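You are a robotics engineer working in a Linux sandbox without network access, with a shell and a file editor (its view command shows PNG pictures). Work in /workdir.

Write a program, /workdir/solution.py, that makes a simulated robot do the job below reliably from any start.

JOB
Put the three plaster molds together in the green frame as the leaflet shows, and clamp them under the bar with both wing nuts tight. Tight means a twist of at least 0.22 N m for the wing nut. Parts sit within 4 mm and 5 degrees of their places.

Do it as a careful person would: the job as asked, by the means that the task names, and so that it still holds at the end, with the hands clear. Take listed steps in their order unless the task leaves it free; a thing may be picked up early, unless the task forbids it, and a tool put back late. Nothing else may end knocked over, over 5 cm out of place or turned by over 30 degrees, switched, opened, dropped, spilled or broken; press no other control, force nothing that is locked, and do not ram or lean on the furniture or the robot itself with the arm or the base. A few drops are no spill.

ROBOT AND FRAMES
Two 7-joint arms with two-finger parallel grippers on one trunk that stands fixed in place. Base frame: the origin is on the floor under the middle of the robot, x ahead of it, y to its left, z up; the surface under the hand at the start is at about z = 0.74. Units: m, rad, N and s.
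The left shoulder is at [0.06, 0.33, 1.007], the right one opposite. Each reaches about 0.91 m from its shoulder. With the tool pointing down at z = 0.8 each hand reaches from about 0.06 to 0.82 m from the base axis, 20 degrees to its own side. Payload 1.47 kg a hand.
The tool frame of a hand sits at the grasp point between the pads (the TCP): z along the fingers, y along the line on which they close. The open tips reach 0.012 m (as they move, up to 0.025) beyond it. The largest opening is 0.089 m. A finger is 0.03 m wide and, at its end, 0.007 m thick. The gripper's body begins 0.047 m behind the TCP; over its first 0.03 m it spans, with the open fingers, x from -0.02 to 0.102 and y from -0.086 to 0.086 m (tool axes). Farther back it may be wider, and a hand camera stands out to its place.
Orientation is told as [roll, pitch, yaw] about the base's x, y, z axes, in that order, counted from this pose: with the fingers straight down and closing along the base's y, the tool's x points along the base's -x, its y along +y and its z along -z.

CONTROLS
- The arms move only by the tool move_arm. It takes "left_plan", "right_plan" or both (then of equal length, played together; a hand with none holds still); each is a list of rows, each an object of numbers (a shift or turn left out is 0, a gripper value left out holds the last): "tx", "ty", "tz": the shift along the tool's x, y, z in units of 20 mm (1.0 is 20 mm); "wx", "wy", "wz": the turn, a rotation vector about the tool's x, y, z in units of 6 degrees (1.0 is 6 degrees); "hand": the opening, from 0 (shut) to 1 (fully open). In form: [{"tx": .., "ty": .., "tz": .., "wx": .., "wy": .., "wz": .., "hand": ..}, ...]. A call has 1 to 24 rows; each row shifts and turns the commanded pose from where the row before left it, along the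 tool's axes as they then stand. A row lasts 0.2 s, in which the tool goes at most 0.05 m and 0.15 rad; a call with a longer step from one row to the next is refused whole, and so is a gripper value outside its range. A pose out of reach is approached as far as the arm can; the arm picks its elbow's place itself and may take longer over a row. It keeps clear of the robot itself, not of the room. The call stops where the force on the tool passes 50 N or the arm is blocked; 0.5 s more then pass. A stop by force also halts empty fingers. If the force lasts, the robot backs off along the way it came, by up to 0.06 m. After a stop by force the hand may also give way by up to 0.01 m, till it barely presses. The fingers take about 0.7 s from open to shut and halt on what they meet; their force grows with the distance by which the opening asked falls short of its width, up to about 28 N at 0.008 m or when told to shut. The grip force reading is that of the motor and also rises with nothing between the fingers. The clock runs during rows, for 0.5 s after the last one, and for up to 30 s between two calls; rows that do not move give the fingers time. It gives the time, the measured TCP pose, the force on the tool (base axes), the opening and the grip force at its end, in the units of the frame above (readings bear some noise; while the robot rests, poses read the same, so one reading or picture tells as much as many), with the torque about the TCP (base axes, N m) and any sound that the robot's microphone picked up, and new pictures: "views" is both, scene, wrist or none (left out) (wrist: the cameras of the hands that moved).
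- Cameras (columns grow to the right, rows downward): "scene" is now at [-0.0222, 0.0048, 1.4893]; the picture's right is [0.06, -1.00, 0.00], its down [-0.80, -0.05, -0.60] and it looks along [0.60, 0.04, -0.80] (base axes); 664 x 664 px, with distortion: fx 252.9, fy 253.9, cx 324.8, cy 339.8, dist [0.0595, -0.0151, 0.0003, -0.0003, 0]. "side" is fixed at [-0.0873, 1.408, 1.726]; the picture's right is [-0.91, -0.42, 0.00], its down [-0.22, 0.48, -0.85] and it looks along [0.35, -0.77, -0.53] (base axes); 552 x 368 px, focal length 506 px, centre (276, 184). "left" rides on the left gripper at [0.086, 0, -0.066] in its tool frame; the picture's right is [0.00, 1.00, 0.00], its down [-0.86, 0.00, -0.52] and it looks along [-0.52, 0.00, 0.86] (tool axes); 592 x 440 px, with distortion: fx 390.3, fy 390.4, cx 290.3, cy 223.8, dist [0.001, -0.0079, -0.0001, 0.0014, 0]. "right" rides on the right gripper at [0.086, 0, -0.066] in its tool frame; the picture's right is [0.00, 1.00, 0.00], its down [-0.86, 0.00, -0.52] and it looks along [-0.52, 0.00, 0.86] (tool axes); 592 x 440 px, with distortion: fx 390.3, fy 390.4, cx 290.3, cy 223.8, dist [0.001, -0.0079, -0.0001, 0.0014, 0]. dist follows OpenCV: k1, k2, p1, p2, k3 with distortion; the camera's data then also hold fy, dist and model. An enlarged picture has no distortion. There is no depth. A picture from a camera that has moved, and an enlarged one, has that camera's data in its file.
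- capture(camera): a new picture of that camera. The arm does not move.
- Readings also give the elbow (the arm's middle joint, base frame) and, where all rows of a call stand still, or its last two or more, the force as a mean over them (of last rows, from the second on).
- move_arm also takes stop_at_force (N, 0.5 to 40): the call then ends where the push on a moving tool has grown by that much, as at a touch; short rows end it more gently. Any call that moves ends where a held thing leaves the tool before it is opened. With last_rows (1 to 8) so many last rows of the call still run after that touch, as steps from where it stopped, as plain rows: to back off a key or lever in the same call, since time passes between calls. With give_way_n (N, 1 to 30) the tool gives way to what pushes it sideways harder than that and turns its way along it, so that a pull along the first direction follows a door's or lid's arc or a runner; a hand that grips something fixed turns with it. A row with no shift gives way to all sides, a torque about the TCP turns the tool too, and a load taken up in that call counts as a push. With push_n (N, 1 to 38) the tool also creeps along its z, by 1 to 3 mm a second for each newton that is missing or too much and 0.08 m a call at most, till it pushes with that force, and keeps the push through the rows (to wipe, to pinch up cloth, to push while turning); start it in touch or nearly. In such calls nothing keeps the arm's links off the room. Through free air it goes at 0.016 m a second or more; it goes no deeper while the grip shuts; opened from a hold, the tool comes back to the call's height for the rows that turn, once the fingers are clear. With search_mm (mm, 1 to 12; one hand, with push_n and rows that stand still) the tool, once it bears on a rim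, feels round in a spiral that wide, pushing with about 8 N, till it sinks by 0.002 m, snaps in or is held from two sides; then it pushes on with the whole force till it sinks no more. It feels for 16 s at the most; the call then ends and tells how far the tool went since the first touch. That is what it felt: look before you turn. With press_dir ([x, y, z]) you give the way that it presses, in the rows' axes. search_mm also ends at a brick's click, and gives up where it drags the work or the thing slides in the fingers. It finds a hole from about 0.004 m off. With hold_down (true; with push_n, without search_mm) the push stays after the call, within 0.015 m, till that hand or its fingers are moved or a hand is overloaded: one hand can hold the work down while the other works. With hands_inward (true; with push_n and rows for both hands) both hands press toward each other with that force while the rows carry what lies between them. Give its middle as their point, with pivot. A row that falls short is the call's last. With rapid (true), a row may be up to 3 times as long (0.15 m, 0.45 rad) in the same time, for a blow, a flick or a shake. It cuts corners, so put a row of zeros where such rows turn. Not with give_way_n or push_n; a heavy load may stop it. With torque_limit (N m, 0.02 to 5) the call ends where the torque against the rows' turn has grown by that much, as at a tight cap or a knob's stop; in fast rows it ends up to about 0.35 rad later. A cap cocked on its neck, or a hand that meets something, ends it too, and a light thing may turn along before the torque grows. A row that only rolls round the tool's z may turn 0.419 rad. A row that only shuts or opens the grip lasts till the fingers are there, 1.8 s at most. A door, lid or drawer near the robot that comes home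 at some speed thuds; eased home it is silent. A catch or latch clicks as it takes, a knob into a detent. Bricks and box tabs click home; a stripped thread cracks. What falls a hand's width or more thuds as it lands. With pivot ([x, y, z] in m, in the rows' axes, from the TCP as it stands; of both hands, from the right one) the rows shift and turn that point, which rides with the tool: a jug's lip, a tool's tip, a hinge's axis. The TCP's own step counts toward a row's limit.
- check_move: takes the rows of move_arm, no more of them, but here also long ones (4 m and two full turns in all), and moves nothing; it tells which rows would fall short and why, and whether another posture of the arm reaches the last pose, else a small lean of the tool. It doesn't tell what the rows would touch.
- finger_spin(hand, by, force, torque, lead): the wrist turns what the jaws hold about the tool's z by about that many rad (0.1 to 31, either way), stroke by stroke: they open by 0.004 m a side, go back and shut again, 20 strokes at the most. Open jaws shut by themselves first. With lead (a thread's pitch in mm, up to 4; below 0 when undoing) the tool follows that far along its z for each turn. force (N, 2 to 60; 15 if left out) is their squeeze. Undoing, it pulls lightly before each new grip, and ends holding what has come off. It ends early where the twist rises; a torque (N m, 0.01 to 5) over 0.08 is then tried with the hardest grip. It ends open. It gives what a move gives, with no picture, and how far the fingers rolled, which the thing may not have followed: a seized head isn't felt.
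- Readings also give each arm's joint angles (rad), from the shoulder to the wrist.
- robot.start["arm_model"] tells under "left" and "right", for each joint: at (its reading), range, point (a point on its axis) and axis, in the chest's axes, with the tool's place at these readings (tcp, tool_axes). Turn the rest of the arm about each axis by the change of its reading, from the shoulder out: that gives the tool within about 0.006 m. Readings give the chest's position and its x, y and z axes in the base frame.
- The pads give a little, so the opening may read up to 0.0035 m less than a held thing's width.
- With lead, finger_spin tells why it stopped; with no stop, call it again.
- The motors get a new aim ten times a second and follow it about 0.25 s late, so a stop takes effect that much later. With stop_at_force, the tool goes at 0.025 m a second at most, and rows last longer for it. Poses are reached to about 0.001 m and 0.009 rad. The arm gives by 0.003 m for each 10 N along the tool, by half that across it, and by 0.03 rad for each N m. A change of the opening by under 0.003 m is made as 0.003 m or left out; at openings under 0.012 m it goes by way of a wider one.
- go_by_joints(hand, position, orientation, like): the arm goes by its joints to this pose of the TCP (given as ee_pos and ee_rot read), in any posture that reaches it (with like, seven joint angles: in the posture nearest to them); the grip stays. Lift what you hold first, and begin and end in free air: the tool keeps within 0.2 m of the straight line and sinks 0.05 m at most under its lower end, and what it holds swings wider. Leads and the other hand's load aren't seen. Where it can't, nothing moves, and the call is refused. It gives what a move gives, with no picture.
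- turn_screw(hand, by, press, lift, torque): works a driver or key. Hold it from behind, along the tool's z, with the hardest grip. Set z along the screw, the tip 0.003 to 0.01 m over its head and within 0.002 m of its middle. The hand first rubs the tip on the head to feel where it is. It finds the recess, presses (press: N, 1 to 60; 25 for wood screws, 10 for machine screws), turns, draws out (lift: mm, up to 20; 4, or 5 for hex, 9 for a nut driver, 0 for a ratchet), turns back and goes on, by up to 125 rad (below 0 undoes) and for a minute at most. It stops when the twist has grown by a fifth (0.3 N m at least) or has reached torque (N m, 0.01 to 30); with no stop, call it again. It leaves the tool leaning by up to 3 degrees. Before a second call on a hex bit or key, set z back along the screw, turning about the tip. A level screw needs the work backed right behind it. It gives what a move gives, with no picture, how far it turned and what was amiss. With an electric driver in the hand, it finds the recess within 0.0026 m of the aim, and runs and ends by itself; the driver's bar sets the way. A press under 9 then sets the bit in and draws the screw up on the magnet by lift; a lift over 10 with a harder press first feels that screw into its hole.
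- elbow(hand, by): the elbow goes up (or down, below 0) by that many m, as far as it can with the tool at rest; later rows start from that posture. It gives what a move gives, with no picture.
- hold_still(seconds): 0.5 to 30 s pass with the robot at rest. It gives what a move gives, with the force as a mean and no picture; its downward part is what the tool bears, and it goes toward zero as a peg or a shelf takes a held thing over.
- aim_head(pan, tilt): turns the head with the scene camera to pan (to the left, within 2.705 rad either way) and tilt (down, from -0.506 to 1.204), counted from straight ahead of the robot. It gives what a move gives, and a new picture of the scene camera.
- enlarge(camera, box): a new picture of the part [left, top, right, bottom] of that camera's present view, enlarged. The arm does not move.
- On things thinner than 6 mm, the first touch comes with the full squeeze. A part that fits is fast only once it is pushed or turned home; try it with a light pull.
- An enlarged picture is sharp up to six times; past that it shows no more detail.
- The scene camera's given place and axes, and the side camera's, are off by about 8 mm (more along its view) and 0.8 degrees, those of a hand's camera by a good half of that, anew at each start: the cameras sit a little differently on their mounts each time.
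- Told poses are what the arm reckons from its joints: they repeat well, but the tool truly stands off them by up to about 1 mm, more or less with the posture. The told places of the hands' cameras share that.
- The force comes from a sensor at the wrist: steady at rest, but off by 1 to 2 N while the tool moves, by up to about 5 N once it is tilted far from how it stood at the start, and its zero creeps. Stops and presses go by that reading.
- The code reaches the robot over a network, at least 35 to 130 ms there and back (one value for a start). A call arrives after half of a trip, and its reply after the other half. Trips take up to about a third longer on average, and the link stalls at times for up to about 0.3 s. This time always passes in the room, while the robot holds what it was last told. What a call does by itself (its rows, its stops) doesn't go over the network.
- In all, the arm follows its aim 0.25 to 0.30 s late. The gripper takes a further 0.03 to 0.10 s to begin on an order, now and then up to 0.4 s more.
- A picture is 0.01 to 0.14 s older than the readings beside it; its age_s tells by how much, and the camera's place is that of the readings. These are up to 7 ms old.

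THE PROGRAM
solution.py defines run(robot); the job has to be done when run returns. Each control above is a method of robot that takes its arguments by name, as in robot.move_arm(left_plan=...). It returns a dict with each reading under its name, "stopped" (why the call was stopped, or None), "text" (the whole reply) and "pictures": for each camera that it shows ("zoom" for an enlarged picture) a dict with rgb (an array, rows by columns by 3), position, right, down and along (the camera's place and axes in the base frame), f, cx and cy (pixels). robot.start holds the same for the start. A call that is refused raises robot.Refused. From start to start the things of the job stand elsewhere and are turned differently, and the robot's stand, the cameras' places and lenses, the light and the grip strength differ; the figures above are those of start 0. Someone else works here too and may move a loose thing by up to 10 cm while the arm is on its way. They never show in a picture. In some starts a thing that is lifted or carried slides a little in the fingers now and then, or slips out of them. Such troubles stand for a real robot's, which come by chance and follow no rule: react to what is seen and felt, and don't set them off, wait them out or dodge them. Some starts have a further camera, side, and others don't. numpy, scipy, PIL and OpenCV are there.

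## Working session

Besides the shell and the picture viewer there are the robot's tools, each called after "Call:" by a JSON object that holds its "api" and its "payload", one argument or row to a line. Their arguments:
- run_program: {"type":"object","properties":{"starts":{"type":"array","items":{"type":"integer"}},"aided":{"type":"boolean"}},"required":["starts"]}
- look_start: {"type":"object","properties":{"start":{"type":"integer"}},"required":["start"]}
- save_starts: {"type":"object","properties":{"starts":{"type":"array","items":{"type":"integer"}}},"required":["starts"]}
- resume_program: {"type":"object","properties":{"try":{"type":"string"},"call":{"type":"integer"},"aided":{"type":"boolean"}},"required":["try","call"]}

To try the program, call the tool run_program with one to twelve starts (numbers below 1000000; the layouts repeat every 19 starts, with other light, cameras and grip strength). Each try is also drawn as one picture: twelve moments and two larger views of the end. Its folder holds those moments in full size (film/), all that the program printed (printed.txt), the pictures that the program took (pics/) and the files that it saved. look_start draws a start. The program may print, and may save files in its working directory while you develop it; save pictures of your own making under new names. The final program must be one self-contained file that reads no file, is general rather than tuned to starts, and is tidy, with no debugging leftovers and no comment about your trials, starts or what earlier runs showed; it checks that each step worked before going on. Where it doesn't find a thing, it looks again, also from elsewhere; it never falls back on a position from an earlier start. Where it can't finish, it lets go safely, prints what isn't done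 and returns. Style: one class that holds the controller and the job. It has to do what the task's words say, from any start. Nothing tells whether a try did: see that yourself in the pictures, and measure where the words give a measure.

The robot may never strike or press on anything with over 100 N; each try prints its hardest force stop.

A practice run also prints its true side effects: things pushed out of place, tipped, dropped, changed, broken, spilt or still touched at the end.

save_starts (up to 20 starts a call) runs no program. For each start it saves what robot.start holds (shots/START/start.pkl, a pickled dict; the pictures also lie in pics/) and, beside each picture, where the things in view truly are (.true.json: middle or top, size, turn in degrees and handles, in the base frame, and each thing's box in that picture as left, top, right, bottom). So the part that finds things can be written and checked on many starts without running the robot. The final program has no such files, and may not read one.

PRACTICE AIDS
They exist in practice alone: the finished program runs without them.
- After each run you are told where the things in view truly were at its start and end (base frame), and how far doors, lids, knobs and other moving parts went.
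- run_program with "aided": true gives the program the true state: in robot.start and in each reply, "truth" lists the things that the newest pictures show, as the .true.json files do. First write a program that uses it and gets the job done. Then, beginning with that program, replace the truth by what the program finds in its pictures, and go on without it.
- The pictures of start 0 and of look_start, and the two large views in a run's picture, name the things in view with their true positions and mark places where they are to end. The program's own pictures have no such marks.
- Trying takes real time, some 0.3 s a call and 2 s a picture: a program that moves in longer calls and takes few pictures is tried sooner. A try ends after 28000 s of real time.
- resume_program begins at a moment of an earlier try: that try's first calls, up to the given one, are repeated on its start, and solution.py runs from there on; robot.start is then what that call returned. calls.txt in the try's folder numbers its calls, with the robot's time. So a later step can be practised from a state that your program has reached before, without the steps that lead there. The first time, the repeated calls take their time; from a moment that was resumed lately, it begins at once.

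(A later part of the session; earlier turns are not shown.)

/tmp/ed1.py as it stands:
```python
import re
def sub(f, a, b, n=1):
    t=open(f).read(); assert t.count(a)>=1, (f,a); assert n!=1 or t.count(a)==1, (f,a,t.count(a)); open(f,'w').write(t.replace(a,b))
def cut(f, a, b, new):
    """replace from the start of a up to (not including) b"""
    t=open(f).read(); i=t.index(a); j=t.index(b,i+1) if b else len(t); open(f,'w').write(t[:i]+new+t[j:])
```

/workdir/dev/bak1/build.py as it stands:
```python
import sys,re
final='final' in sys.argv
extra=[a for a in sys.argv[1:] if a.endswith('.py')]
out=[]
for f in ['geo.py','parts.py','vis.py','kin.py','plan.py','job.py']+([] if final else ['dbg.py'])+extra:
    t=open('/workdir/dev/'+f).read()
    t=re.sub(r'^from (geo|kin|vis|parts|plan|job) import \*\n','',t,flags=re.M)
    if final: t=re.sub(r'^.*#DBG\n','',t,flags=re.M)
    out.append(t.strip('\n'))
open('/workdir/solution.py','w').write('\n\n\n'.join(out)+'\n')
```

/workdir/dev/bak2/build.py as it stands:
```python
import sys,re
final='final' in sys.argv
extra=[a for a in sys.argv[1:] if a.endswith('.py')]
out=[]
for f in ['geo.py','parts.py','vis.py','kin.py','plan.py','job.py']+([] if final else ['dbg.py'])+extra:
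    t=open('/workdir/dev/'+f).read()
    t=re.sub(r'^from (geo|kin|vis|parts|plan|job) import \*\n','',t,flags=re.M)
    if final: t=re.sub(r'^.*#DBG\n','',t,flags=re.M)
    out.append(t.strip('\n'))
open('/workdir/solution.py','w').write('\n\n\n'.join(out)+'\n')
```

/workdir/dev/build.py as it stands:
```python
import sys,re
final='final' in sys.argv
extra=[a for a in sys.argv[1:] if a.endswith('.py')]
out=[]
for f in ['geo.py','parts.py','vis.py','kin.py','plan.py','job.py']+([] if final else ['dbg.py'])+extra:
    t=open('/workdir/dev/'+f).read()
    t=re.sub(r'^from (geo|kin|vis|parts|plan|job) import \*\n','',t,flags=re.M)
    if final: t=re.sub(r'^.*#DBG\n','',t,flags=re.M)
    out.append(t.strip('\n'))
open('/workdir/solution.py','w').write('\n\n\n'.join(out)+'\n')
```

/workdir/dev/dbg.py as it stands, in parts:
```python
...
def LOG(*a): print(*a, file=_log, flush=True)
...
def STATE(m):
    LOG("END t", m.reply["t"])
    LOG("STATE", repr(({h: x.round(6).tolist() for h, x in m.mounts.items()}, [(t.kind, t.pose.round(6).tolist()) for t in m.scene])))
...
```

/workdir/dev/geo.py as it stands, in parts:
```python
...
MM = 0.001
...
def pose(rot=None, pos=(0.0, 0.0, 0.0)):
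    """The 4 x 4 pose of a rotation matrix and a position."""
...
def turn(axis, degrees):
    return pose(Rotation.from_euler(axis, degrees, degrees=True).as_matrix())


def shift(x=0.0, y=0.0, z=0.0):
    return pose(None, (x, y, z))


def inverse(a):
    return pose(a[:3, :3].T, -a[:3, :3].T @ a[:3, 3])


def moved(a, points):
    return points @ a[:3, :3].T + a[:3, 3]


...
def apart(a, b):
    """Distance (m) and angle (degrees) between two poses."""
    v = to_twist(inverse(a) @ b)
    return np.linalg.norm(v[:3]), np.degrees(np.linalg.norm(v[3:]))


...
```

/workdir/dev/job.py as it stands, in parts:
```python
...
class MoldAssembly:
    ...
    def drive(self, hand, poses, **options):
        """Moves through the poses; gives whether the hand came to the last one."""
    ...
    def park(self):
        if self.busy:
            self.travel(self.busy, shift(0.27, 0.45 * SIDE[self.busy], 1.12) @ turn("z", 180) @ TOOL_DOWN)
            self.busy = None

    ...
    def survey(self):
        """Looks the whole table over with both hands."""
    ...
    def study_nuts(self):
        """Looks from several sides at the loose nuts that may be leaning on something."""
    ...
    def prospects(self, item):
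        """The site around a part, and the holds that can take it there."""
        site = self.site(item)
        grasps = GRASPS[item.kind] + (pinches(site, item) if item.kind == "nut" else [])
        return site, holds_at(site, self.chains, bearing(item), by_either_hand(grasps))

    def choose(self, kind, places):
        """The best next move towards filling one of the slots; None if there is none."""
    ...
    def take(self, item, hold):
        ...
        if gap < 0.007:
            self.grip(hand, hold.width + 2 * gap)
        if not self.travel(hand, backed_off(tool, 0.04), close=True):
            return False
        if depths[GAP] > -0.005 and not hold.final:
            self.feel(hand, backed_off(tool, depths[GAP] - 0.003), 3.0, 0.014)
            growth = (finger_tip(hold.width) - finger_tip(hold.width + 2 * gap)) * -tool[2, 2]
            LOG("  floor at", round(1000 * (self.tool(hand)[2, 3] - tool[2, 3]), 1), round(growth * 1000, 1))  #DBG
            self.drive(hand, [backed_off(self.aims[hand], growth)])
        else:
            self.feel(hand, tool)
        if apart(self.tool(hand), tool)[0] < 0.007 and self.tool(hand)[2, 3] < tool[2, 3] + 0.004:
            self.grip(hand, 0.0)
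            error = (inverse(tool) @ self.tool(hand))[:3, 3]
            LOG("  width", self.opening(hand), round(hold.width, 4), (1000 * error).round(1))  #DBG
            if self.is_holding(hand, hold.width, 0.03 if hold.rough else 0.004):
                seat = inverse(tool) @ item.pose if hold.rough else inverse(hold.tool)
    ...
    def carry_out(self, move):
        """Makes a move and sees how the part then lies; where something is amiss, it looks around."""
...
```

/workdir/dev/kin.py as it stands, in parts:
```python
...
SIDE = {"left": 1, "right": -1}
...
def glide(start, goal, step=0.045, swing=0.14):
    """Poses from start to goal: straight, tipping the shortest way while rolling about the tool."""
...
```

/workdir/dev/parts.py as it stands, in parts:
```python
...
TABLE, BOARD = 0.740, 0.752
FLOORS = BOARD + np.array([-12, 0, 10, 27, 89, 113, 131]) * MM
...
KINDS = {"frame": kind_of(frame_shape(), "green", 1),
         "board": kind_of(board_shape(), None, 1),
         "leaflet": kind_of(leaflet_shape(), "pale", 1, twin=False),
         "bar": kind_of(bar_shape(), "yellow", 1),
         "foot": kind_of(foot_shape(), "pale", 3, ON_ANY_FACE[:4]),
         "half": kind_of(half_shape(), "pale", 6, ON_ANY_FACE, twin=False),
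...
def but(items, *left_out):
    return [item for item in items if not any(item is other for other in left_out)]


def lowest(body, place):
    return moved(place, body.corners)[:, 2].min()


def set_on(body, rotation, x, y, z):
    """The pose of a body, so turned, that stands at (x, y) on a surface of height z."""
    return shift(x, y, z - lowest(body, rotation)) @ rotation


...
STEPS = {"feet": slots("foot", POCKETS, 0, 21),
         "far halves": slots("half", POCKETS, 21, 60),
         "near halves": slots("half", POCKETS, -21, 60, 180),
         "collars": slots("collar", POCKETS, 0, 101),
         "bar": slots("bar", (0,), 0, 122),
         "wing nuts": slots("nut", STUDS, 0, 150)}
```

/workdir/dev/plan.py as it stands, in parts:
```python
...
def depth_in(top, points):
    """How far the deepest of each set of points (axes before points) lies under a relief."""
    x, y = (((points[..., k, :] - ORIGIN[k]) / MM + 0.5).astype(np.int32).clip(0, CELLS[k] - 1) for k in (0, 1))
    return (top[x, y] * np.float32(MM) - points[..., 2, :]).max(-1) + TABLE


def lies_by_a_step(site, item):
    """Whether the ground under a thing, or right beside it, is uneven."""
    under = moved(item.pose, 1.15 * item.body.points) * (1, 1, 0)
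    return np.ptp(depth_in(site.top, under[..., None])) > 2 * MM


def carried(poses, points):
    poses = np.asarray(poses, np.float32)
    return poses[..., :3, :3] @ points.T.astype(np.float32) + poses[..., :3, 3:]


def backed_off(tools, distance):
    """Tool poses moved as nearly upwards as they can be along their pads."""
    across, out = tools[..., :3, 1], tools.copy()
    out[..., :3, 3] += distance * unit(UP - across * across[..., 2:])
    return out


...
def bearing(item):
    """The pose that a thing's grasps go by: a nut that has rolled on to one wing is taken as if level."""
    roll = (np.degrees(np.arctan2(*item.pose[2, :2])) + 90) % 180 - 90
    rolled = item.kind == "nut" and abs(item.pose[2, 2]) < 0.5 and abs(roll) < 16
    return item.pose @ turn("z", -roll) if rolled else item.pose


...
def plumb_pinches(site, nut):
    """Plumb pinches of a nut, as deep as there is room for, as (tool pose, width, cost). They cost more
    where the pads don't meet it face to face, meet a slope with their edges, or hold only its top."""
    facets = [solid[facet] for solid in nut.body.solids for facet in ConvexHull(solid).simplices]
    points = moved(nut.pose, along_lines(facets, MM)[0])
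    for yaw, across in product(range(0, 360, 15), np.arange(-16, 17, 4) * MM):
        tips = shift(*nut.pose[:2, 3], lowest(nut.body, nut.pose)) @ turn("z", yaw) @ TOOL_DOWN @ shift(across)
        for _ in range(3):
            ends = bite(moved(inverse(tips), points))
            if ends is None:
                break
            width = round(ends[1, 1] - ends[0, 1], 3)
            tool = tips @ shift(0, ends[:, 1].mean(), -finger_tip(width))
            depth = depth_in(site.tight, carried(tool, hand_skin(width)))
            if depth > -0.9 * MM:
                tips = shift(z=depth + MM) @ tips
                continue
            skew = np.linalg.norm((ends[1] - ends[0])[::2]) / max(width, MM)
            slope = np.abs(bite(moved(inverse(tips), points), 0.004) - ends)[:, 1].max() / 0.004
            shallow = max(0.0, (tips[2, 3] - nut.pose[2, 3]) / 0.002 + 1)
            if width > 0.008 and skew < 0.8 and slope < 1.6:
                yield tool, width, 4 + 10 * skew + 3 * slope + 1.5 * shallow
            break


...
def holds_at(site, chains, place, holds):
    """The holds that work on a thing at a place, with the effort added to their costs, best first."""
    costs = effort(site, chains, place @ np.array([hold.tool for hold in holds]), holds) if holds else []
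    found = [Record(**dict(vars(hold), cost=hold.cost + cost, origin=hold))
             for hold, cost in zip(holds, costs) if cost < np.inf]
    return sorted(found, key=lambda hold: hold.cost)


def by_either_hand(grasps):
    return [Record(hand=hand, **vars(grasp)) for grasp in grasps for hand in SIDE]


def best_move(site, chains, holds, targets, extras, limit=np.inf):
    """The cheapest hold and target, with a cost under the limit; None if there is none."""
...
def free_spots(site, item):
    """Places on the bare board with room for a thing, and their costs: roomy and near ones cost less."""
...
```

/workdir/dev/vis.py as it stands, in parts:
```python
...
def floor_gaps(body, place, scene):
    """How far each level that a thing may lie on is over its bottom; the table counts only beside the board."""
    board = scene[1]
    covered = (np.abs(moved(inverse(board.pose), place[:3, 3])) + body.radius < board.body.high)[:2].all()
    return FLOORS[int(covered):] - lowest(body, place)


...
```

```bash
cd /workdir/runs; for r in 025_start4[46]; do echo == $r; ../dev/lg $r | awk '/^STUDY|^MOVE/{p=1} p' | grep "^STUDY\|^MOVE\|^CASE\|width\|limit\|NO MOVE\|left the\|found\|forget h\|Error\|^EDGE\|short\|blocked" | grep -v "0.0033 \[" | sed 's/ to \[.*\] t/ t/; s/STUDY . nut .* -> /STUDY /' | cut -c1-125; done
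```

```text
== 025_start44
STUDY nut [319.3, -344.9, 753.7] yaw -164.7 tilt 70.5 0.74 t 137.9
MOVE nut [319.3, -344.9, 753.7] yaw -164.7 tilt 70.5 right park 10.1 w 0.046 rough lean 22 26 t 137.9
  width 0.0459 0.046 [-0.2 -1.1  0.2]
CASE 0 moves 1 time 99 ok
EDGE [ 0.062 -0.158  0.   ] [ 0.291 -0.011  0.768]
NO MOVE
  found nut [699.8, 30.2, 755.6] yaw 95.0 tilt 134.4 R0.51/0.87/0.73
STUDY nut [704.6, 30.8, 756.3] yaw 94.4 tilt 165.5 0.37 t 463.6
MOVE nut [699.8, 30.2, 755.6] yaw 95.0 tilt 134.4 left park 5.3 w 0.046  lean 6 6 t 463.6
NO MOVE
NO MOVE
CASE 1 moves 3 time 390 FAILED
== 025_start46
STUDY nut [351.0, 264.4, 759.5] yaw 120.2 tilt 119.0 0.85 t 134.4
MOVE nut [351.0, 264.4, 759.5] yaw 120.2 tilt 119.0 left park 9.3 w 0.046  lean 19 2 t 134.4
  width 0.046 0.046 [0.4 0.7 0.5]
MOVE nut [594.3, 381.6, 759.9] yaw 178.7 tilt 97.3 left park 5.3 w 0.046  lean 53 27 t 169.3
  width 0.0455 0.046 [-0.3 -0.1  0.3]
CASE 0 moves 2 time 143 ok
EDGE [ 0.069 -0.159  0.   ] [0.341 0.033 0.768]
  found nut [312.5, 15.7, 747.9] yaw -81.1 tilt 97.3 R0.74/0.87/0.78
MOVE nut [312.5, 15.7, 747.9] yaw -81.1 tilt 97.3 right park 6.3 w 0.046  lean 39 31 t 261.1
  width 0.0455 0.046 [-0.6 -0.2  0.3]
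CASE 1 moves 1 time 63 ok
EDGE [ 0.08  -0.168  0.   ] [0.332 0.023 0.768]
  found bar [450.1, 104.8, 761.3] yaw -86.8 tilt 0.1 R0.83/0.60/3.80
  found nut [316.9, 20.2, 752.0] yaw -80.3 tilt 0.0 R0.73/0.75/0.66
CASE 2 moves 0 time 30 ok
EDGE [ 0.137 -0.159  0.   ] [ 0.34  -0.035  0.768]
  found nut [338.8, -42.4, 764.0] yaw 6.3 tilt 0.0 R0.68/0.73/0.76
  short [ 25.  -2.  12. 145.   0.  37. 158.] [ 38.  -2.  -0. 146.  -0.  36. 158.] [ 0.363 -0.095  0.823] [-0. -0. -1.] t: 447
  short [ 25.  -2.  13. 145.   0.  37. 158.] [ 38.  -2.  -0. 146.  -0.  36. 158.] [ 0.363 -0.095  0.823] [-0. -0. -1.] t: 449
STUDY nut [339.1, -42.3, 763.8] yaw 6.3 tilt 0.6 0.83 t 451.3
  short [ 33.  -4.  12. 140.   3.  45.  37.] [ 45.  -5.   0. 139.   1.  46.  39.] [ 0.34  -0.043  0.876] [-0.01  0.01 -1.  ] 
CASE 3 moves 0 time 48 ok
EDGE [ 0.121 -0.158  0.   ] [ 0.341 -0.018  0.768]
  forget half [346.2, -96.6, 786.9] yaw -91.1 tilt 4.7 R0.78/0.96/3.13
  forget half [414.6, -119.9, 785.0] yaw -125.8 tilt 0.0 R0.77/0.93/2.92
  found half [363.6, -117.8, 785.0] yaw -111.9 tilt 0.0 R0.76/0.94/1.95
  found half [409.6, -119.1, 785.0] yaw -107.7 tilt 0.0 R0.75/0.94/1.57
  found nut [335.3, -24.3, 764.0] yaw 151.0 tilt 0.0 R0.70/0.72/0.76
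  found nut [331.7, 100.1, 758.8] yaw -172.2 tilt 134.3 R0.52/0.72/0.72
  short [ 29.  -1.  11. 144.  -1.  37. 161.] [ 40.  -0.  -0. 144.  -0.  36. 160.] [ 0.359 -0.077  0.823] [-0. -0. -1.] t: 536
STUDY nut [335.4, -24.4, 764.2] yaw 150.8 tilt 0.3 0.82 t 537.9
CASE 4 moves 0 time 55 ok
EDGE [ 0.129 -0.162  0.   ] [ 0.337 -0.026  0.768]
  forget half [363.6, -121.8, 780.7] yaw -113.9 tilt 4.2 R0.76/0.94/1.95
  forget half [415.3, -122.5, 785.0] yaw -108.9 tilt 0.0 R0.75/0.94/1.57
  found half [388.7, -109.5, 773.0] yaw -128.2 tilt 90.0 R0.87/0.95/1.59
  found nut [335.9, -33.5, 764.0] yaw 168.0 tilt 0.0 R0.68/0.70/0.75
STUDY nut [336.0, -33.6, 764.5] yaw 168.2 tilt 0.2 0.82 t 692.1
CASE 5 moves 0 time 49 ok
EDGE [ 0.262 -0.167  0.   ] [ 0.332 -0.159  0.768]
NO MOVE
  found nut [319.2, -151.7, 754.8] yaw -4.2 tilt 23.7 R0.48/0.62/0.90
STUDY nut [319.7, -152.7, 756.1] yaw 6.3 tilt 39.9 0.81 t 969.0
CASE 6 moves 1 time 157 ok
EDGE [ 0.061 -0.159  0.   ] [0.34  0.041 0.768]
  found nut [314.3, 73.9, 747.9] yaw -110.7 tilt 97.3 R0.68/0.88/0.70
STUDY nut [314.5, 73.5, 748.5] yaw -110.8 tilt 100.2 0.74 t 1048.9
MOVE nut [314.5, 73.5, 748.5] yaw -110.8 tilt 100.2 left park 23.7 w 0.015 rough lean 10 66 t 1048.9
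  width 0.0 0.015 [-0.9 -2.6 -3.8]
STUDY nut [314.9, 73.4, 748.4] yaw -108.5 tilt 100.1 0.75 t 1093.4
MOVE nut [314.9, 73.4, 748.4] yaw -108.5 tilt 100.1 right park 19.4 w 0.015 rough lean 11 3 t 1093.4
  width 0.012 0.015 [ 0.1 -0.1 -0.2]
MOVE nut [490.5, -128.8, 759.9] yaw -104.9 tilt 97.3 left park 6.4 w 0.046  lean 14 66 t 1144.0
  width 0.0455 0.046 [-0.4  0.4  0.3]
CASE 7 moves 3 time 201 ok
EDGE [ 0.143 -0.157  0.   ] [ 0.343 -0.041  0.768]
  found nut [334.5, 107.1, 756.9] yaw 10.3 tilt 162.4 R0.74/0.68/0.73
  found nut [339.1, -50.5, 764.0] yaw 162.0 tilt 0.0 R0.70/0.71/0.75
STUDY nut [339.4, -50.5, 764.6] yaw 162.0 tilt 0.3 0.83 t 1284.1
CASE 8 moves 0 time 44 ok
EDGE [ 0.069 -0.158  0.   ] [0.342 0.033 0.768]
  found nut [344.6, 25.3, 764.0] yaw 3.0 tilt 0.0 R0.76/0.72/0.78
STUDY nut [344.6, 25.4, 764.5] yaw 3.3 tilt 0.5 0.83 t 1367.5
CASE 9 moves 0 time 48 ok
EDGE [ 0.087 -0.167  0.   ] [0.332 0.016 0.768]
  found nut [314.9, 13.4, 752.0] yaw 102.7 tilt 0.0 R0.74/0.74/0.69
```

```bash
cd /workdir/dev && cat > edge_test.py <<'E'
class EdgeTest(MoldAssembly):
    def test(self):
        rng = np.random.default_rng(int(abs(self.reply["left_ee_pos"][0]) * 1e4) + int(self.reply["pictures"]["scene"]["rgb"].sum() % 1000))
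        for hand in SIDE:
            self.drive(hand, glide(self.aims[hand], shift(z=1.12 - self.aims[hand][2, 3]) @ self.aims[hand]))
            self.busy = hand
            self.park()
        self.survey()
        nuts = sorted([t for t in self.scene if t.kind == "nut"], key=lambda t: np.abs(np.abs(moved(inverse(self.board.pose), t.pose[:3, 3]))[:2] - (0.39, 0.165)).min())
        spare = nuts[1].pose
        self.seen = len(self.scene)
        places = STEPS["wing nuts"][1]
        for case in range(12):
            t0, n, ok = self.reply["t"], 0, False
            for n in range(12):
                nuts = sorted([t for t in self.scene if t.kind == "nut"], key=lambda t: apart(t.pose, spare)[0])
                if len(nuts) < 2:
                    break
                other, nut = nuts
                if not lies_by_a_step(self.site(nut), nut) and nut.pose[2, 3] > BOARD + 0.006 and (n or case == 0):
                    ok = True
                    break
                self.scene = but(self.scene, other); self.clutter.append(other)
                self.study_nuts()
                move = self.choose("nut", places)
                self.scene.append(self.clutter.pop())
                if move is None:
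                    LOG("NO MOVE"); self.survey()
                    if n > 2: break
                    continue
                if move.final:
                    ok = True
                    break
                self.carry_out(move)
            LOG("CASE", case, "moves", n, "time", round(self.reply["t"] - t0), "ok" if ok else "FAILED")
            if not ok:
                return
            site, holds = self.prospects(nut)
            holds = [h for h in holds if not h.rough and not h.final]
            for _ in range(300):
                d = rng.uniform(-0.005, 0.008)
                l = (rng.uniform(-0.36, 0.36), -0.165 - d, 0) if rng.random() < 0.5 else (rng.choice([-1, 1]) * (0.39 + d), rng.uniform(-0.15, 0.1), 0)
                xy = moved(self.board.pose, np.array(l))[:2]
                yaw = rng.uniform(0, 360)
                targets = [set_on(nut.body, turn("z", yaw) @ turn("x", rng.uniform(85, 115)) @ s, *xy, BOARD) for s in KINDS["nut"].spins]
                if depth_in(site.wide, carried(targets[0], nut.body.points)) < 0.002:
                    move = best_move(site, self.chains, holds, targets, [0, 0], 9)
                    if move:
                        break
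            else:
                LOG("NO EDGE"); return
            LOG("EDGE", np.round(l, 3))
            move.item, move.slot, move.by, move.rest = nut, None, lambda hold: None, move.target
            self.carry_out(move)
            LOG("PLACED")
            self.misses = []


def run(robot):
    m = EdgeTest(robot)
    try:
        m.test()
    finally:
        STATE(m)
E
cat > elg <<'E'
#!/bin/bash
../dev/lg $1 | awk '/^STUDY|^MOVE|^PLACED/{if(!q)p=1} /^EDGE/{p=0;q=1;print} /^PLACED/{p=1;q=0} p' | grep "^STUDY\|^MOVE\|^CASE\|width\|limit\|NO \|left the\|found\|Error\|blocked" | grep -v "0.0033 \[" | sed 's/ to \[.*//; s/STUDY . nut .* -> nut/STUDY/; s/ t [0-9.]*$//; s/MOVE nut.* tilt/  MOVE/' | cut -c1-100
E
python build.py edge_test.py;  cd ../runs; ../dev/lg 024_start47 | awk '/^MOVE/{p=1} p' | cut -c1-160 | grep -v elbow | head -16
```

```text
MOVE nut [279.5, 65.5, 751.5] yaw 128.6 tilt 84.3 right park 14.2 w 0.036 rough lean 0 53 to [ 0.5   -0.27   0.767] t 141.8
  g004  nut [278.9, 66.9, 751.5] yaw 128.8 tilt 84.3 e0.68 c0.80 l0.25 moved [-0.6  1.4  0.  -0.  -0.   0.1] dz -1.8
  depths [-1.0, -1.0, -1.0]
  stop stopped in row 12 (right hand): force [-0.3 -0.2  1. ] [ 0.   -0.03  0.  ]
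  floor at -2.0 1.6
  width 0.0141 0.036 [ 2.3 -5.7 -5.3]
  off 3.1 0.39
  off 3.5 0.49
  forget nut [278.9, 66.9, 751.5] yaw 128.8 tilt 84.3 R0.53/0.95/1.25
LOOK FOR [ 0.491 -0.255  0.814] ['nut'] t 179.8
  found nut [534.6, -291.4, 764.0] yaw 129.4 tilt 0.0 R0.72/0.78/0.74
  g005  nut [534.8, -291.4, 764.0] yaw 129.4 tilt 0.0 e0.82 c0.79 l0.26 moved [ 0.2  0.  -0.  -0.  -0.   0.1] dz 0.5
  depths [-14.5, -14.5, -14.5]
  width 0.004 0.0033 [-0.3  0.1 -0.5]
CASE 0 moves 1 time 123 ok
END t 214.7
```

Call:
{"api": "run_program", "payload": {
  "starts": [46,47]
}}

```text
start 46: the program ran to its end; ended at 567 s after 233 calls; force stops 0; side effects: none; picture: runs/026_start46/film.png
truly, at the start (base frame, m): mold foot middle [0.682, 0.434, 0.758], turned -179.0 degrees; mold half middle [0.647, 0.315, 0.785], turned -146.0 degrees; mold half middle [0.625, -0.127, 0.785], turned -79.0 degrees; mold collar middle [0.614, -0.312, 0.759], turned -91.0 degrees; mold foot middle [0.5, 0.435, 0.763], turned -90.0 degrees; mold half middle [0.517, 0.321, 0.785], turned -148.0 degrees; mold half middle [0.342, -0.098, 0.785], turned -92.0 degrees; mold collar middle [0.516, -0.299, 0.761], turned 91.0 degrees; mold foot middle [0.366, 0.5, 0.761], turned 165.0 degrees; mold half middle [0.384, 0.393, 0.785], turned 93.0 degrees; mold half middle [0.411, -0.122, 0.785], turned -129.0 degrees; mold collar middle [0.385, -0.235, 0.764], turned -90.0 degrees; clamp bar middle [0.44, 0.1, 0.761], turned -90.0 degrees; wing nut middle [0.334, 0.098, 0.757], turned -172.0 degrees; wing nut middle [0.351, 0.263, 0.759], turned 120.0 degrees; mold board middle [0.5, 0.1, 0.746], turned -90.0 degrees
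truly, at the end (base frame, m): mold foot middle [0.682, 0.434, 0.758], turned -179.0 degrees; mold half middle [0.647, 0.315, 0.785], turned -146.0 degrees; mold half middle [0.625, -0.127, 0.785], turned -80.0 degrees; mold collar middle [0.614, -0.312, 0.759], turned -91.0 degrees; mold foot middle [0.5, 0.435, 0.763], turned -90.0 degrees; mold half middle [0.517, 0.321, 0.785], turned -149.0 degrees; mold half middle [0.342, -0.098, 0.785], turned -92.0 degrees; mold collar middle [0.516, -0.3, 0.761], turned 91.0 degrees; mold foot middle [0.366, 0.5, 0.761], turned 165.0 degrees; mold half middle [0.384, 0.393, 0.785], turned 93.0 degrees; mold half middle [0.411, -0.122, 0.785], turned -129.0 degrees; mold collar middle [0.385, -0.235, 0.764], turned -90.0 degrees; clamp bar middle [0.44, 0.1, 0.761], turned -90.0 degrees; wing nut middle [0.595, 0.388, 0.763], turned 1.0 degrees; wing nut middle [0.351, 0.263, 0.759], turned 120.0 degrees; orange t-shirt middle [0.714, 0.682, 0.772], its own corners (two of the hem, then the upper outer ends) [[0.709, 0.761, 0.741], [0.719, 0.689, 0.741], [0.616, 0.632, 0.741], [0.791, 0.737, 0.741]], the middle of its top edge [0.692, 0.598, 0.745], 21% lying open

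start 47: the program ran to its end; ended at 202 s after 73 calls; force stops 0; side effects: none; picture: runs/026_start47/film.png
truly, at the start (base frame, m): mold foot middle [0.622, 0.39, 0.762], turned 139.0 degrees; mold half middle [0.584, 0.276, 0.785], turned -111.0 degrees; mold half middle [0.551, -0.19, 0.785], turned 90.0 degrees; mold collar middle [0.598, -0.367, 0.759], turned -178.0 degrees; mold foot middle [0.45, 0.385, 0.763], turned -90.0 degrees; mold half middle [0.421, 0.264, 0.785], turned -88.0 degrees; mold half middle [0.316, -0.108, 0.785], turned -41.0 degrees; mold collar middle [0.505, -0.381, 0.752], turned -77.0 degrees; mold foot middle [0.338, 0.434, 0.763], turned -83.0 degrees; mold half middle [0.349, 0.29, 0.785], turned -90.0 degrees; mold half middle [0.351, -0.19, 0.785], turned 90.0 degrees; mold collar middle [0.387, -0.255, 0.764], turned 89.0 degrees; clamp bar middle [0.39, 0.05, 0.761], turned -90.0 degrees; wing nut middle [0.319, 0.201, 0.759], turned -17.0 degrees; wing nut middle [0.279, 0.065, 0.751], turned 129.0 degrees; mold frame middle [0.51, 0.05, 0.821], turned -90.0 degrees
truly, at the end (base frame, m): mold foot middle [0.622, 0.39, 0.762], turned 139.0 degrees; mold half middle [0.584, 0.276, 0.785], turned -111.0 degrees; mold half middle [0.551, -0.19, 0.785], turned 90.0 degrees; mold collar middle [0.598, -0.367, 0.759], turned -178.0 degrees; mold foot middle [0.45, 0.385, 0.763], turned -90.0 degrees; mold half middle [0.421, 0.264, 0.785], turned -88.0 degrees; mold half middle [0.316, -0.108, 0.785], turned -41.0 degrees; mold collar middle [0.505, -0.381, 0.752], turned -77.0 degrees; mold foot middle [0.338, 0.434, 0.763], turned -83.0 degrees; mold half middle [0.349, 0.29, 0.785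], turned -90.0 degrees; mold half middle [0.351, -0.19, 0.785], turned 90.0 degrees; mold collar middle [0.387, -0.255, 0.764], turned 89.0 degrees; clamp bar middle [0.39, 0.05, 0.761], turned -90.0 degrees; wing nut middle [0.319, 0.201, 0.759], turned -17.0 degrees; wing nut middle [0.276, 0.061, 0.751], turned 76.0 degrees; mold board middle [0.45, 0.05, 0.746], turned -90.0 degrees
```

```bash
cd /workdir/runs; for r in 026_start4[67]; do echo == $r; ../dev/elg $r; done; ../dev/lg 026_start47 | awk '/^STUDY/{p=1} p' | cut -c1-160 | grep -v "elbow\| study "| head -16
```

```text
== 026_start46
STUDY [334.6, 100.7, 757.7] yaw -166.1 tilt 137.1 0.67
  MOVE 137.1 right park 15.3 w 0.042 rough lean 0 50
  width 0.0136 0.042 [ 1.6  0.1 -0.7]
CASE 0 moves 1 time 98 ok
STUDY [328.5, 401.4, 752.2] yaw 80.7 tilt 74.6 0.79
  MOVE 74.6 left park 11.2 w 0.046 rough lean 2 57
  width 0.0455 0.046 [0.7 0.3 0.5]
CASE 1 moves 1 time 63 ok
STUDY [462.7, 505.6, 750.6] yaw 176.3 tilt 140.0 0.87
  MOVE 140.0 left park 10.2 w 0.046  lean 5 38
  width 0.046 0.046 [0.9 0.  2.4]
CASE 2 moves 1 time 54 ok
STUDY [340.7, 189.7, 759.8] yaw -142.2 tilt 99.9 0.81
  MOVE 99.9 left park 7.9 w 0.046  lean 12 61
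  width 0.0455 0.046 [ 0.1 -0.1  0.8]
CASE 3 moves 1 time 55 ok
STUDY [574.7, 505.8, 747.8] yaw -162.7 tilt 100.1 0.75
  MOVE 100.1 left park 12.4 w 0.045 rough lean 11 66
  width 0.0455 0.045 [-0.3 -0.1  0.6]
CASE 4 moves 1 time 61 ok
NO EDGE
== 026_start47
STUDY [279.4, 65.5, 751.7] yaw 128.7 tilt 84.3 0.74
  MOVE 84.3 right park 14.1 w 0.036 rough lean 0 54
  width 0.004 0.036 [ 1.8 -6.1 -8.1]
STUDY [276.0, 61.0, 753.0] yaw -103.5 tilt 0.7 0.76
CASE 0 moves 1 time 113 ok
NO EDGE
STUDY 3 nut [278.1, 66.7, 753.7] yaw 127.4 tilt 97.3 -> nut [279.4, 65.5, 751.7] yaw 128.7 tilt 84.3 0.74 t 140.9
MOVE nut [279.4, 65.5, 751.7] yaw 128.7 tilt 84.3 right park 14.1 w 0.036 rough lean 0 54 to [ 0.5   -0.27   0.767] t 140.9
  g004  nut [279.0, 67.1, 751.7] yaw 128.5 tilt 84.3 e0.64 c0.81 l0.25 moved [-0.5  1.6  0.   0.  -0.  -0.2] dz -2.7
  depths [-1.0, -1.0, -1.0]
  stop stopped in row 11 (right hand): force [ 0.  -0.1  0.8] [ 0.   -0.01  0.  ]
  floor at -2.0 1.6
  width 0.004 0.036 [ 1.8 -6.1 -8.1]
  g005  nut [277.4, 67.9, 764.0] yaw -103.9 tilt 0.0 e0.71 c0.72 l0.21 moved [ -1.6   0.8  12.3  97.2  45.4 114. ] dz 0.1
STUDY 3 nut [277.4, 67.9, 764.0] yaw -103.9 tilt 0.0 -> nut [276.0, 61.0, 753.0] yaw -103.5 tilt 0.7 0.76 t 202.4
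CASE 0 moves 1 time 113 ok
NO EDGE
END t 202.4
```

```bash
cd /workdir/dev && cat > /tmp/e34.py <<'E'
exec(open('/tmp/ed1.py').read())
sub('vis.py','''    """How far each level that a thing may lie on is over its bottom; the table counts only beside the board."""
    board = scene[1]
    covered = (np.abs(moved(inverse(board.pose), place[:3, 3])) + body.radius < board.body.high)[:2].all()
    return FLOORS[int(covered):] - lowest(body, place)
''','''    """How far each level that a thing may lie on, over the board or beside it, is over its bottom."""
    board = scene[1]
    beyond = (np.abs(moved(inverse(board.pose), place[:3, 3])) - board.body.high)[:2].max()
    levels = FLOORS if abs(beyond) < body.radius else FLOORS[:1] if beyond > 0 else FLOORS[1:]
    return levels - lowest(body, place)
''')
sub('job.py','''        """The site around a part, and the holds that can take it there."""
''','''        """The site around a part, and the holds that can take it there; of rough ones only the safest."""
''')
sub('job.py','''        return site, holds_at(site, self.chains, bearing(item), by_either_hand(grasps))
''','''        holds = holds_at(site, self.chains, bearing(item), by_either_hand(grasps))
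        return site, [hold for hold in holds if not hold.rough or hold.cost < holds[0].cost + 1.5]
''')
sub('job.py','backed_off(self.aims[hand], growth)]','backed_off(self.aims[hand], growth + MM * hold.rough)]')
sub('plan.py','3 * slope + 1.5 * shallow','3 * slope + 2 * shallow')
sub('edge_test.py','''            else:
                LOG("NO EDGE"); return
''','''            else:
                LOG("NO EDGE")
                spots = free_spots(site, nut)
                targets = [set_on(nut.body, turn("z", rng.uniform(0, 360)), *spots[rng.integers(len(spots))][0], BOARD) for _ in range(10)]
                move = best_move(site, self.chains, self.prospects(nut)[1], targets, rng.uniform(0, 5, 10))
                if not move: return
''')
sub('edge_test.py','range(300)','range(120)')
E
python /tmp/e34.py; python build.py edge_test.py
```

```text
(no output)
```

Call:
{"api": "run_program", "payload": {
  "starts": [47,48]
}}

```text
start 47: the program ran to its end; ended at 661 s after 273 calls; force stops 0; side effects: none; picture: runs/027_start47/film.png
truly, at the start (base frame, m): mold foot middle [0.622, 0.39, 0.762], turned 139.0 degrees; mold half middle [0.584, 0.276, 0.785], turned -111.0 degrees; mold half middle [0.551, -0.19, 0.785], turned 90.0 degrees; mold collar middle [0.598, -0.367, 0.759], turned -178.0 degrees; mold foot middle [0.45, 0.385, 0.763], turned -90.0 degrees; mold half middle [0.421, 0.264, 0.785], turned -88.0 degrees; mold half middle [0.316, -0.108, 0.785], turned -41.0 degrees; mold collar middle [0.505, -0.381, 0.752], turned -77.0 degrees; mold foot middle [0.338, 0.434, 0.763], turned -83.0 degrees; mold half middle [0.349, 0.29, 0.785], turned -90.0 degrees; mold half middle [0.351, -0.19, 0.785], turned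 90.0 degrees; mold collar middle [0.387, -0.255, 0.764], turned 89.0 degrees; clamp bar middle [0.39, 0.05, 0.761], turned -90.0 degrees; wing nut middle [0.319, 0.201, 0.759], turned -17.0 degrees; wing nut middle [0.279, 0.065, 0.751], turned 129.0 degrees; mold frame middle [0.51, 0.05, 0.821], turned -90.0 degrees
truly, at the end (base frame, m): mold foot middle [0.622, 0.39, 0.762], turned 139.0 degrees; mold half middle [0.584, 0.276, 0.785], turned -111.0 degrees; mold half middle [0.551, -0.19, 0.785], turned 90.0 degrees; mold collar middle [0.598, -0.367, 0.759], turned -178.0 degrees; mold foot middle [0.45, 0.385, 0.763], turned -90.0 degrees; mold half middle [0.421, 0.264, 0.785], turned -88.0 degrees; mold half middle [0.316, -0.108, 0.785], turned -41.0 degrees; mold collar middle [0.493, -0.438, 0.752], turned -76.0 degrees; mold foot middle [0.338, 0.434, 0.763], turned -83.0 degrees; mold half middle [0.349, 0.29, 0.785], turned -90.0 degrees; mold half middle [0.351, -0.19, 0.785], turned 90.0 degrees; mold collar middle [0.387, -0.255, 0.764], turned 89.0 degrees; clamp bar middle [0.39, 0.05, 0.761], turned -90.0 degrees; wing nut middle [0.319, 0.201, 0.759], turned -17.0 degrees; wing nut middle [0.465, -0.181, 0.763], turned 23.0 degrees; mold frame middle [0.51, 0.05, 0.821], turned -90.0 degrees

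start 48: the program ran to its end; ended at 1125 s after 457 calls; force stops 0; side effects: none; picture: runs/027_start48/film.png
truly, at the start (base frame, m): mold foot middle [0.679, 0.306, 0.76], turned -98.0 degrees; mold half middle [0.586, 0.175, 0.785], turned 37.0 degrees; mold half middle [0.582, -0.279, 0.785], turned -149.0 degrees; mold collar middle [0.615, -0.385, 0.764], turned -90.0 degrees; mold foot middle [0.441, 0.31, 0.763], turned 52.0 degrees; mold half middle [0.483, 0.178, 0.785], turned -64.0 degrees; mold half middle [0.465, -0.285, 0.785], turned 30.0 degrees; mold collar middle [0.39, -0.485, 0.758], turned 9.0 degrees; mold foot middle [0.348, 0.318, 0.763], turned 172.0 degrees; mold half middle [0.377, 0.215, 0.785], turned -167.0 degrees; mold half middle [0.353, -0.26, 0.785], turned -35.0 degrees; mold collar middle [0.624, -0.482, 0.758], turned 18.0 degrees; clamp bar middle [0.44, -0.05, 0.761], turned -90.0 degrees; wing nut middle [0.364, 0.116, 0.759], turned 132.0 degrees; wing nut middle [0.342, -0.163, 0.757], turned -179.0 degrees; mold board middle [0.5, -0.05, 0.746], turned -90.0 degrees
truly, at the end (base frame, m): mold foot middle [0.68, 0.306, 0.76], turned -98.0 degrees; mold half middle [0.586, 0.175, 0.785], turned 37.0 degrees; mold half middle [0.582, -0.279, 0.785], turned -149.0 degrees; mold collar middle [0.615, -0.385, 0.764], turned -90.0 degrees; mold foot middle [0.456, 0.269, 0.763], turned 40.0 degrees; mold half middle [0.483, 0.178, 0.785], turned -64.0 degrees; mold half middle [0.465, -0.285, 0.785], turned 30.0 degrees; mold collar middle [0.39, -0.485, 0.758], turned 9.0 degrees; mold foot middle [0.348, 0.318, 0.763], turned 172.0 degrees; mold half middle [0.377, 0.215, 0.785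], turned -167.0 degrees; mold half middle [0.353, -0.26, 0.785], turned -35.0 degrees; mold collar middle [0.624, -0.482, 0.758], turned 18.0 degrees; clamp bar middle [0.44, -0.05, 0.761], turned -90.0 degrees; wing nut middle [0.364, 0.116, 0.759], turned 132.0 degrees; wing nut middle [0.319, 0.051, 0.748], turned 47.0 degrees
```

```bash
cd /workdir/runs; ls | tail -8; for r in 027_start47 027_start48; do echo == $r; ../dev/elg $r | cut -c1-220 | tail -40; done
```

```text
024_start47
024_start48
025_start44
025_start46
026_start46
026_start47
027_start47
027_start48
== 027_start47
STUDY [279.6, 65.6, 751.1] yaw 128.8 tilt 84.6 0.76
  MOVE 84.6 right park 17.5 w 0.013 rough lean 0 26
  width 0.0123 0.013 [ 0.4  0.3 -0.3]
CASE 0 moves 1 time 98 ok
STUDY [274.2, 154.5, 753.4] yaw 72.6 tilt 8.0 0.58
CASE 1 moves 0 time 29 ok
NO EDGE
CASE 2 moves 0 time 0 ok
NO EDGE
CASE 3 moves 0 time 0 ok
NO EDGE
CASE 4 moves 0 time 0 ok
NO EDGE
CASE 5 moves 0 time 0 ok
NO EDGE
CASE 6 moves 0 time 0 ok
NO EDGE
CASE 7 moves 0 time 0 ok
NO EDGE
CASE 8 moves 0 time 0 ok
NO EDGE
CASE 9 moves 0 time 0 ok
NO EDGE
CASE 10 moves 0 time 0 ok
NO EDGE
CASE 11 moves 0 time 0 ok
NO EDGE
== 027_start48
STUDY [341.6, -163.1, 756.6] yaw 179.7 tilt 138.0 0.74
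  MOVE 138.0 left park 5.7 w 0.021 rough lean 0 0
  width 0.0208 0.021 [-0.3  0.2 -0.5]
CASE 0 moves 1 time 99 ok
STUDY [331.5, -44.7, 757.9] yaw -19.9 tilt 135.5 0.66
  MOVE 135.5 left park 5.6 w 0.02 rough lean 0 0
  width 0.0208 0.02 [ 0.5 -0.6 -0.8]
CASE 1 moves 1 time 73 ok
  MOVE 97.3 left park 7.5 w 0.046  lean 12 66
  width 0.0456 0.046 [-0.3  0.3  0.4]
CASE 2 moves 1 time 47 ok
  MOVE 98.7 left park 5.8 w 0.046  lean 44 31
  width 0.0459 0.046 [-0.3 -0.2 -0.1]
CASE 3 moves 1 time 40 ok
  MOVE 119.0 left park 10.0 w 0.046  lean 19 2
  width 0.0459 0.046 [0.9 0.3 0.2]
CASE 4 moves 1 time 38 ok
  MOVE 119.0 left park 8.7 w 0.046  lean 4 17
MOVE foot [440.3, 310.6, 763.0] yaw 51.5 tilt 0.0 left park 1.6 w 0.052  lean 0 0
  width 0.0521 0.052 [-0.1 -0.2 -0.2]
NO MOVE
STUDY [551.1, 356.5, 747.5] yaw 156.9 tilt 118.3 0.77
  MOVE 118.3 left park 12.4 w 0.046 rough lean 0 21
  width 0.0459 0.046 [-0.6  0.7 -0.2]
CASE 5 moves 4 time 177 ok
STUDY [317.7, 30.7, 750.6] yaw -159.4 tilt 93.1 0.7
  MOVE 93.1 right park 16.8 w 0.038 rough lean 14 4
  stop stopped in row 1 (right hand): the held thing left the tool [-0.7 -0.5  1.7] [ 0.02 -0.07 -0.
  width 0.0 0.038 [ 0.2  1.5 -6.2]
STUDY [318.5, 41.1, 750.0] yaw -145.8 tilt 92.6 0.81
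  MOVE 92.6 right park 11.1 w 0.036 rough lean 0 0
  stop stopped in row 1 (right hand): the held thing left the tool [-0.6 -0.1  0.3] [-0.01 -0.1  -0.
  width 0.0 0.036 [ 1.1 -1.5 -8.8]
STUDY [318.2, 51.5, 747.8] yaw -133.3 tilt 111.6 0.77
NO MOVE
STUDY [318.3, 51.4, 748.0] yaw -133.2 tilt 111.7 0.76
NO MOVE
CASE 6 moves 3 time 332 FAILED
```

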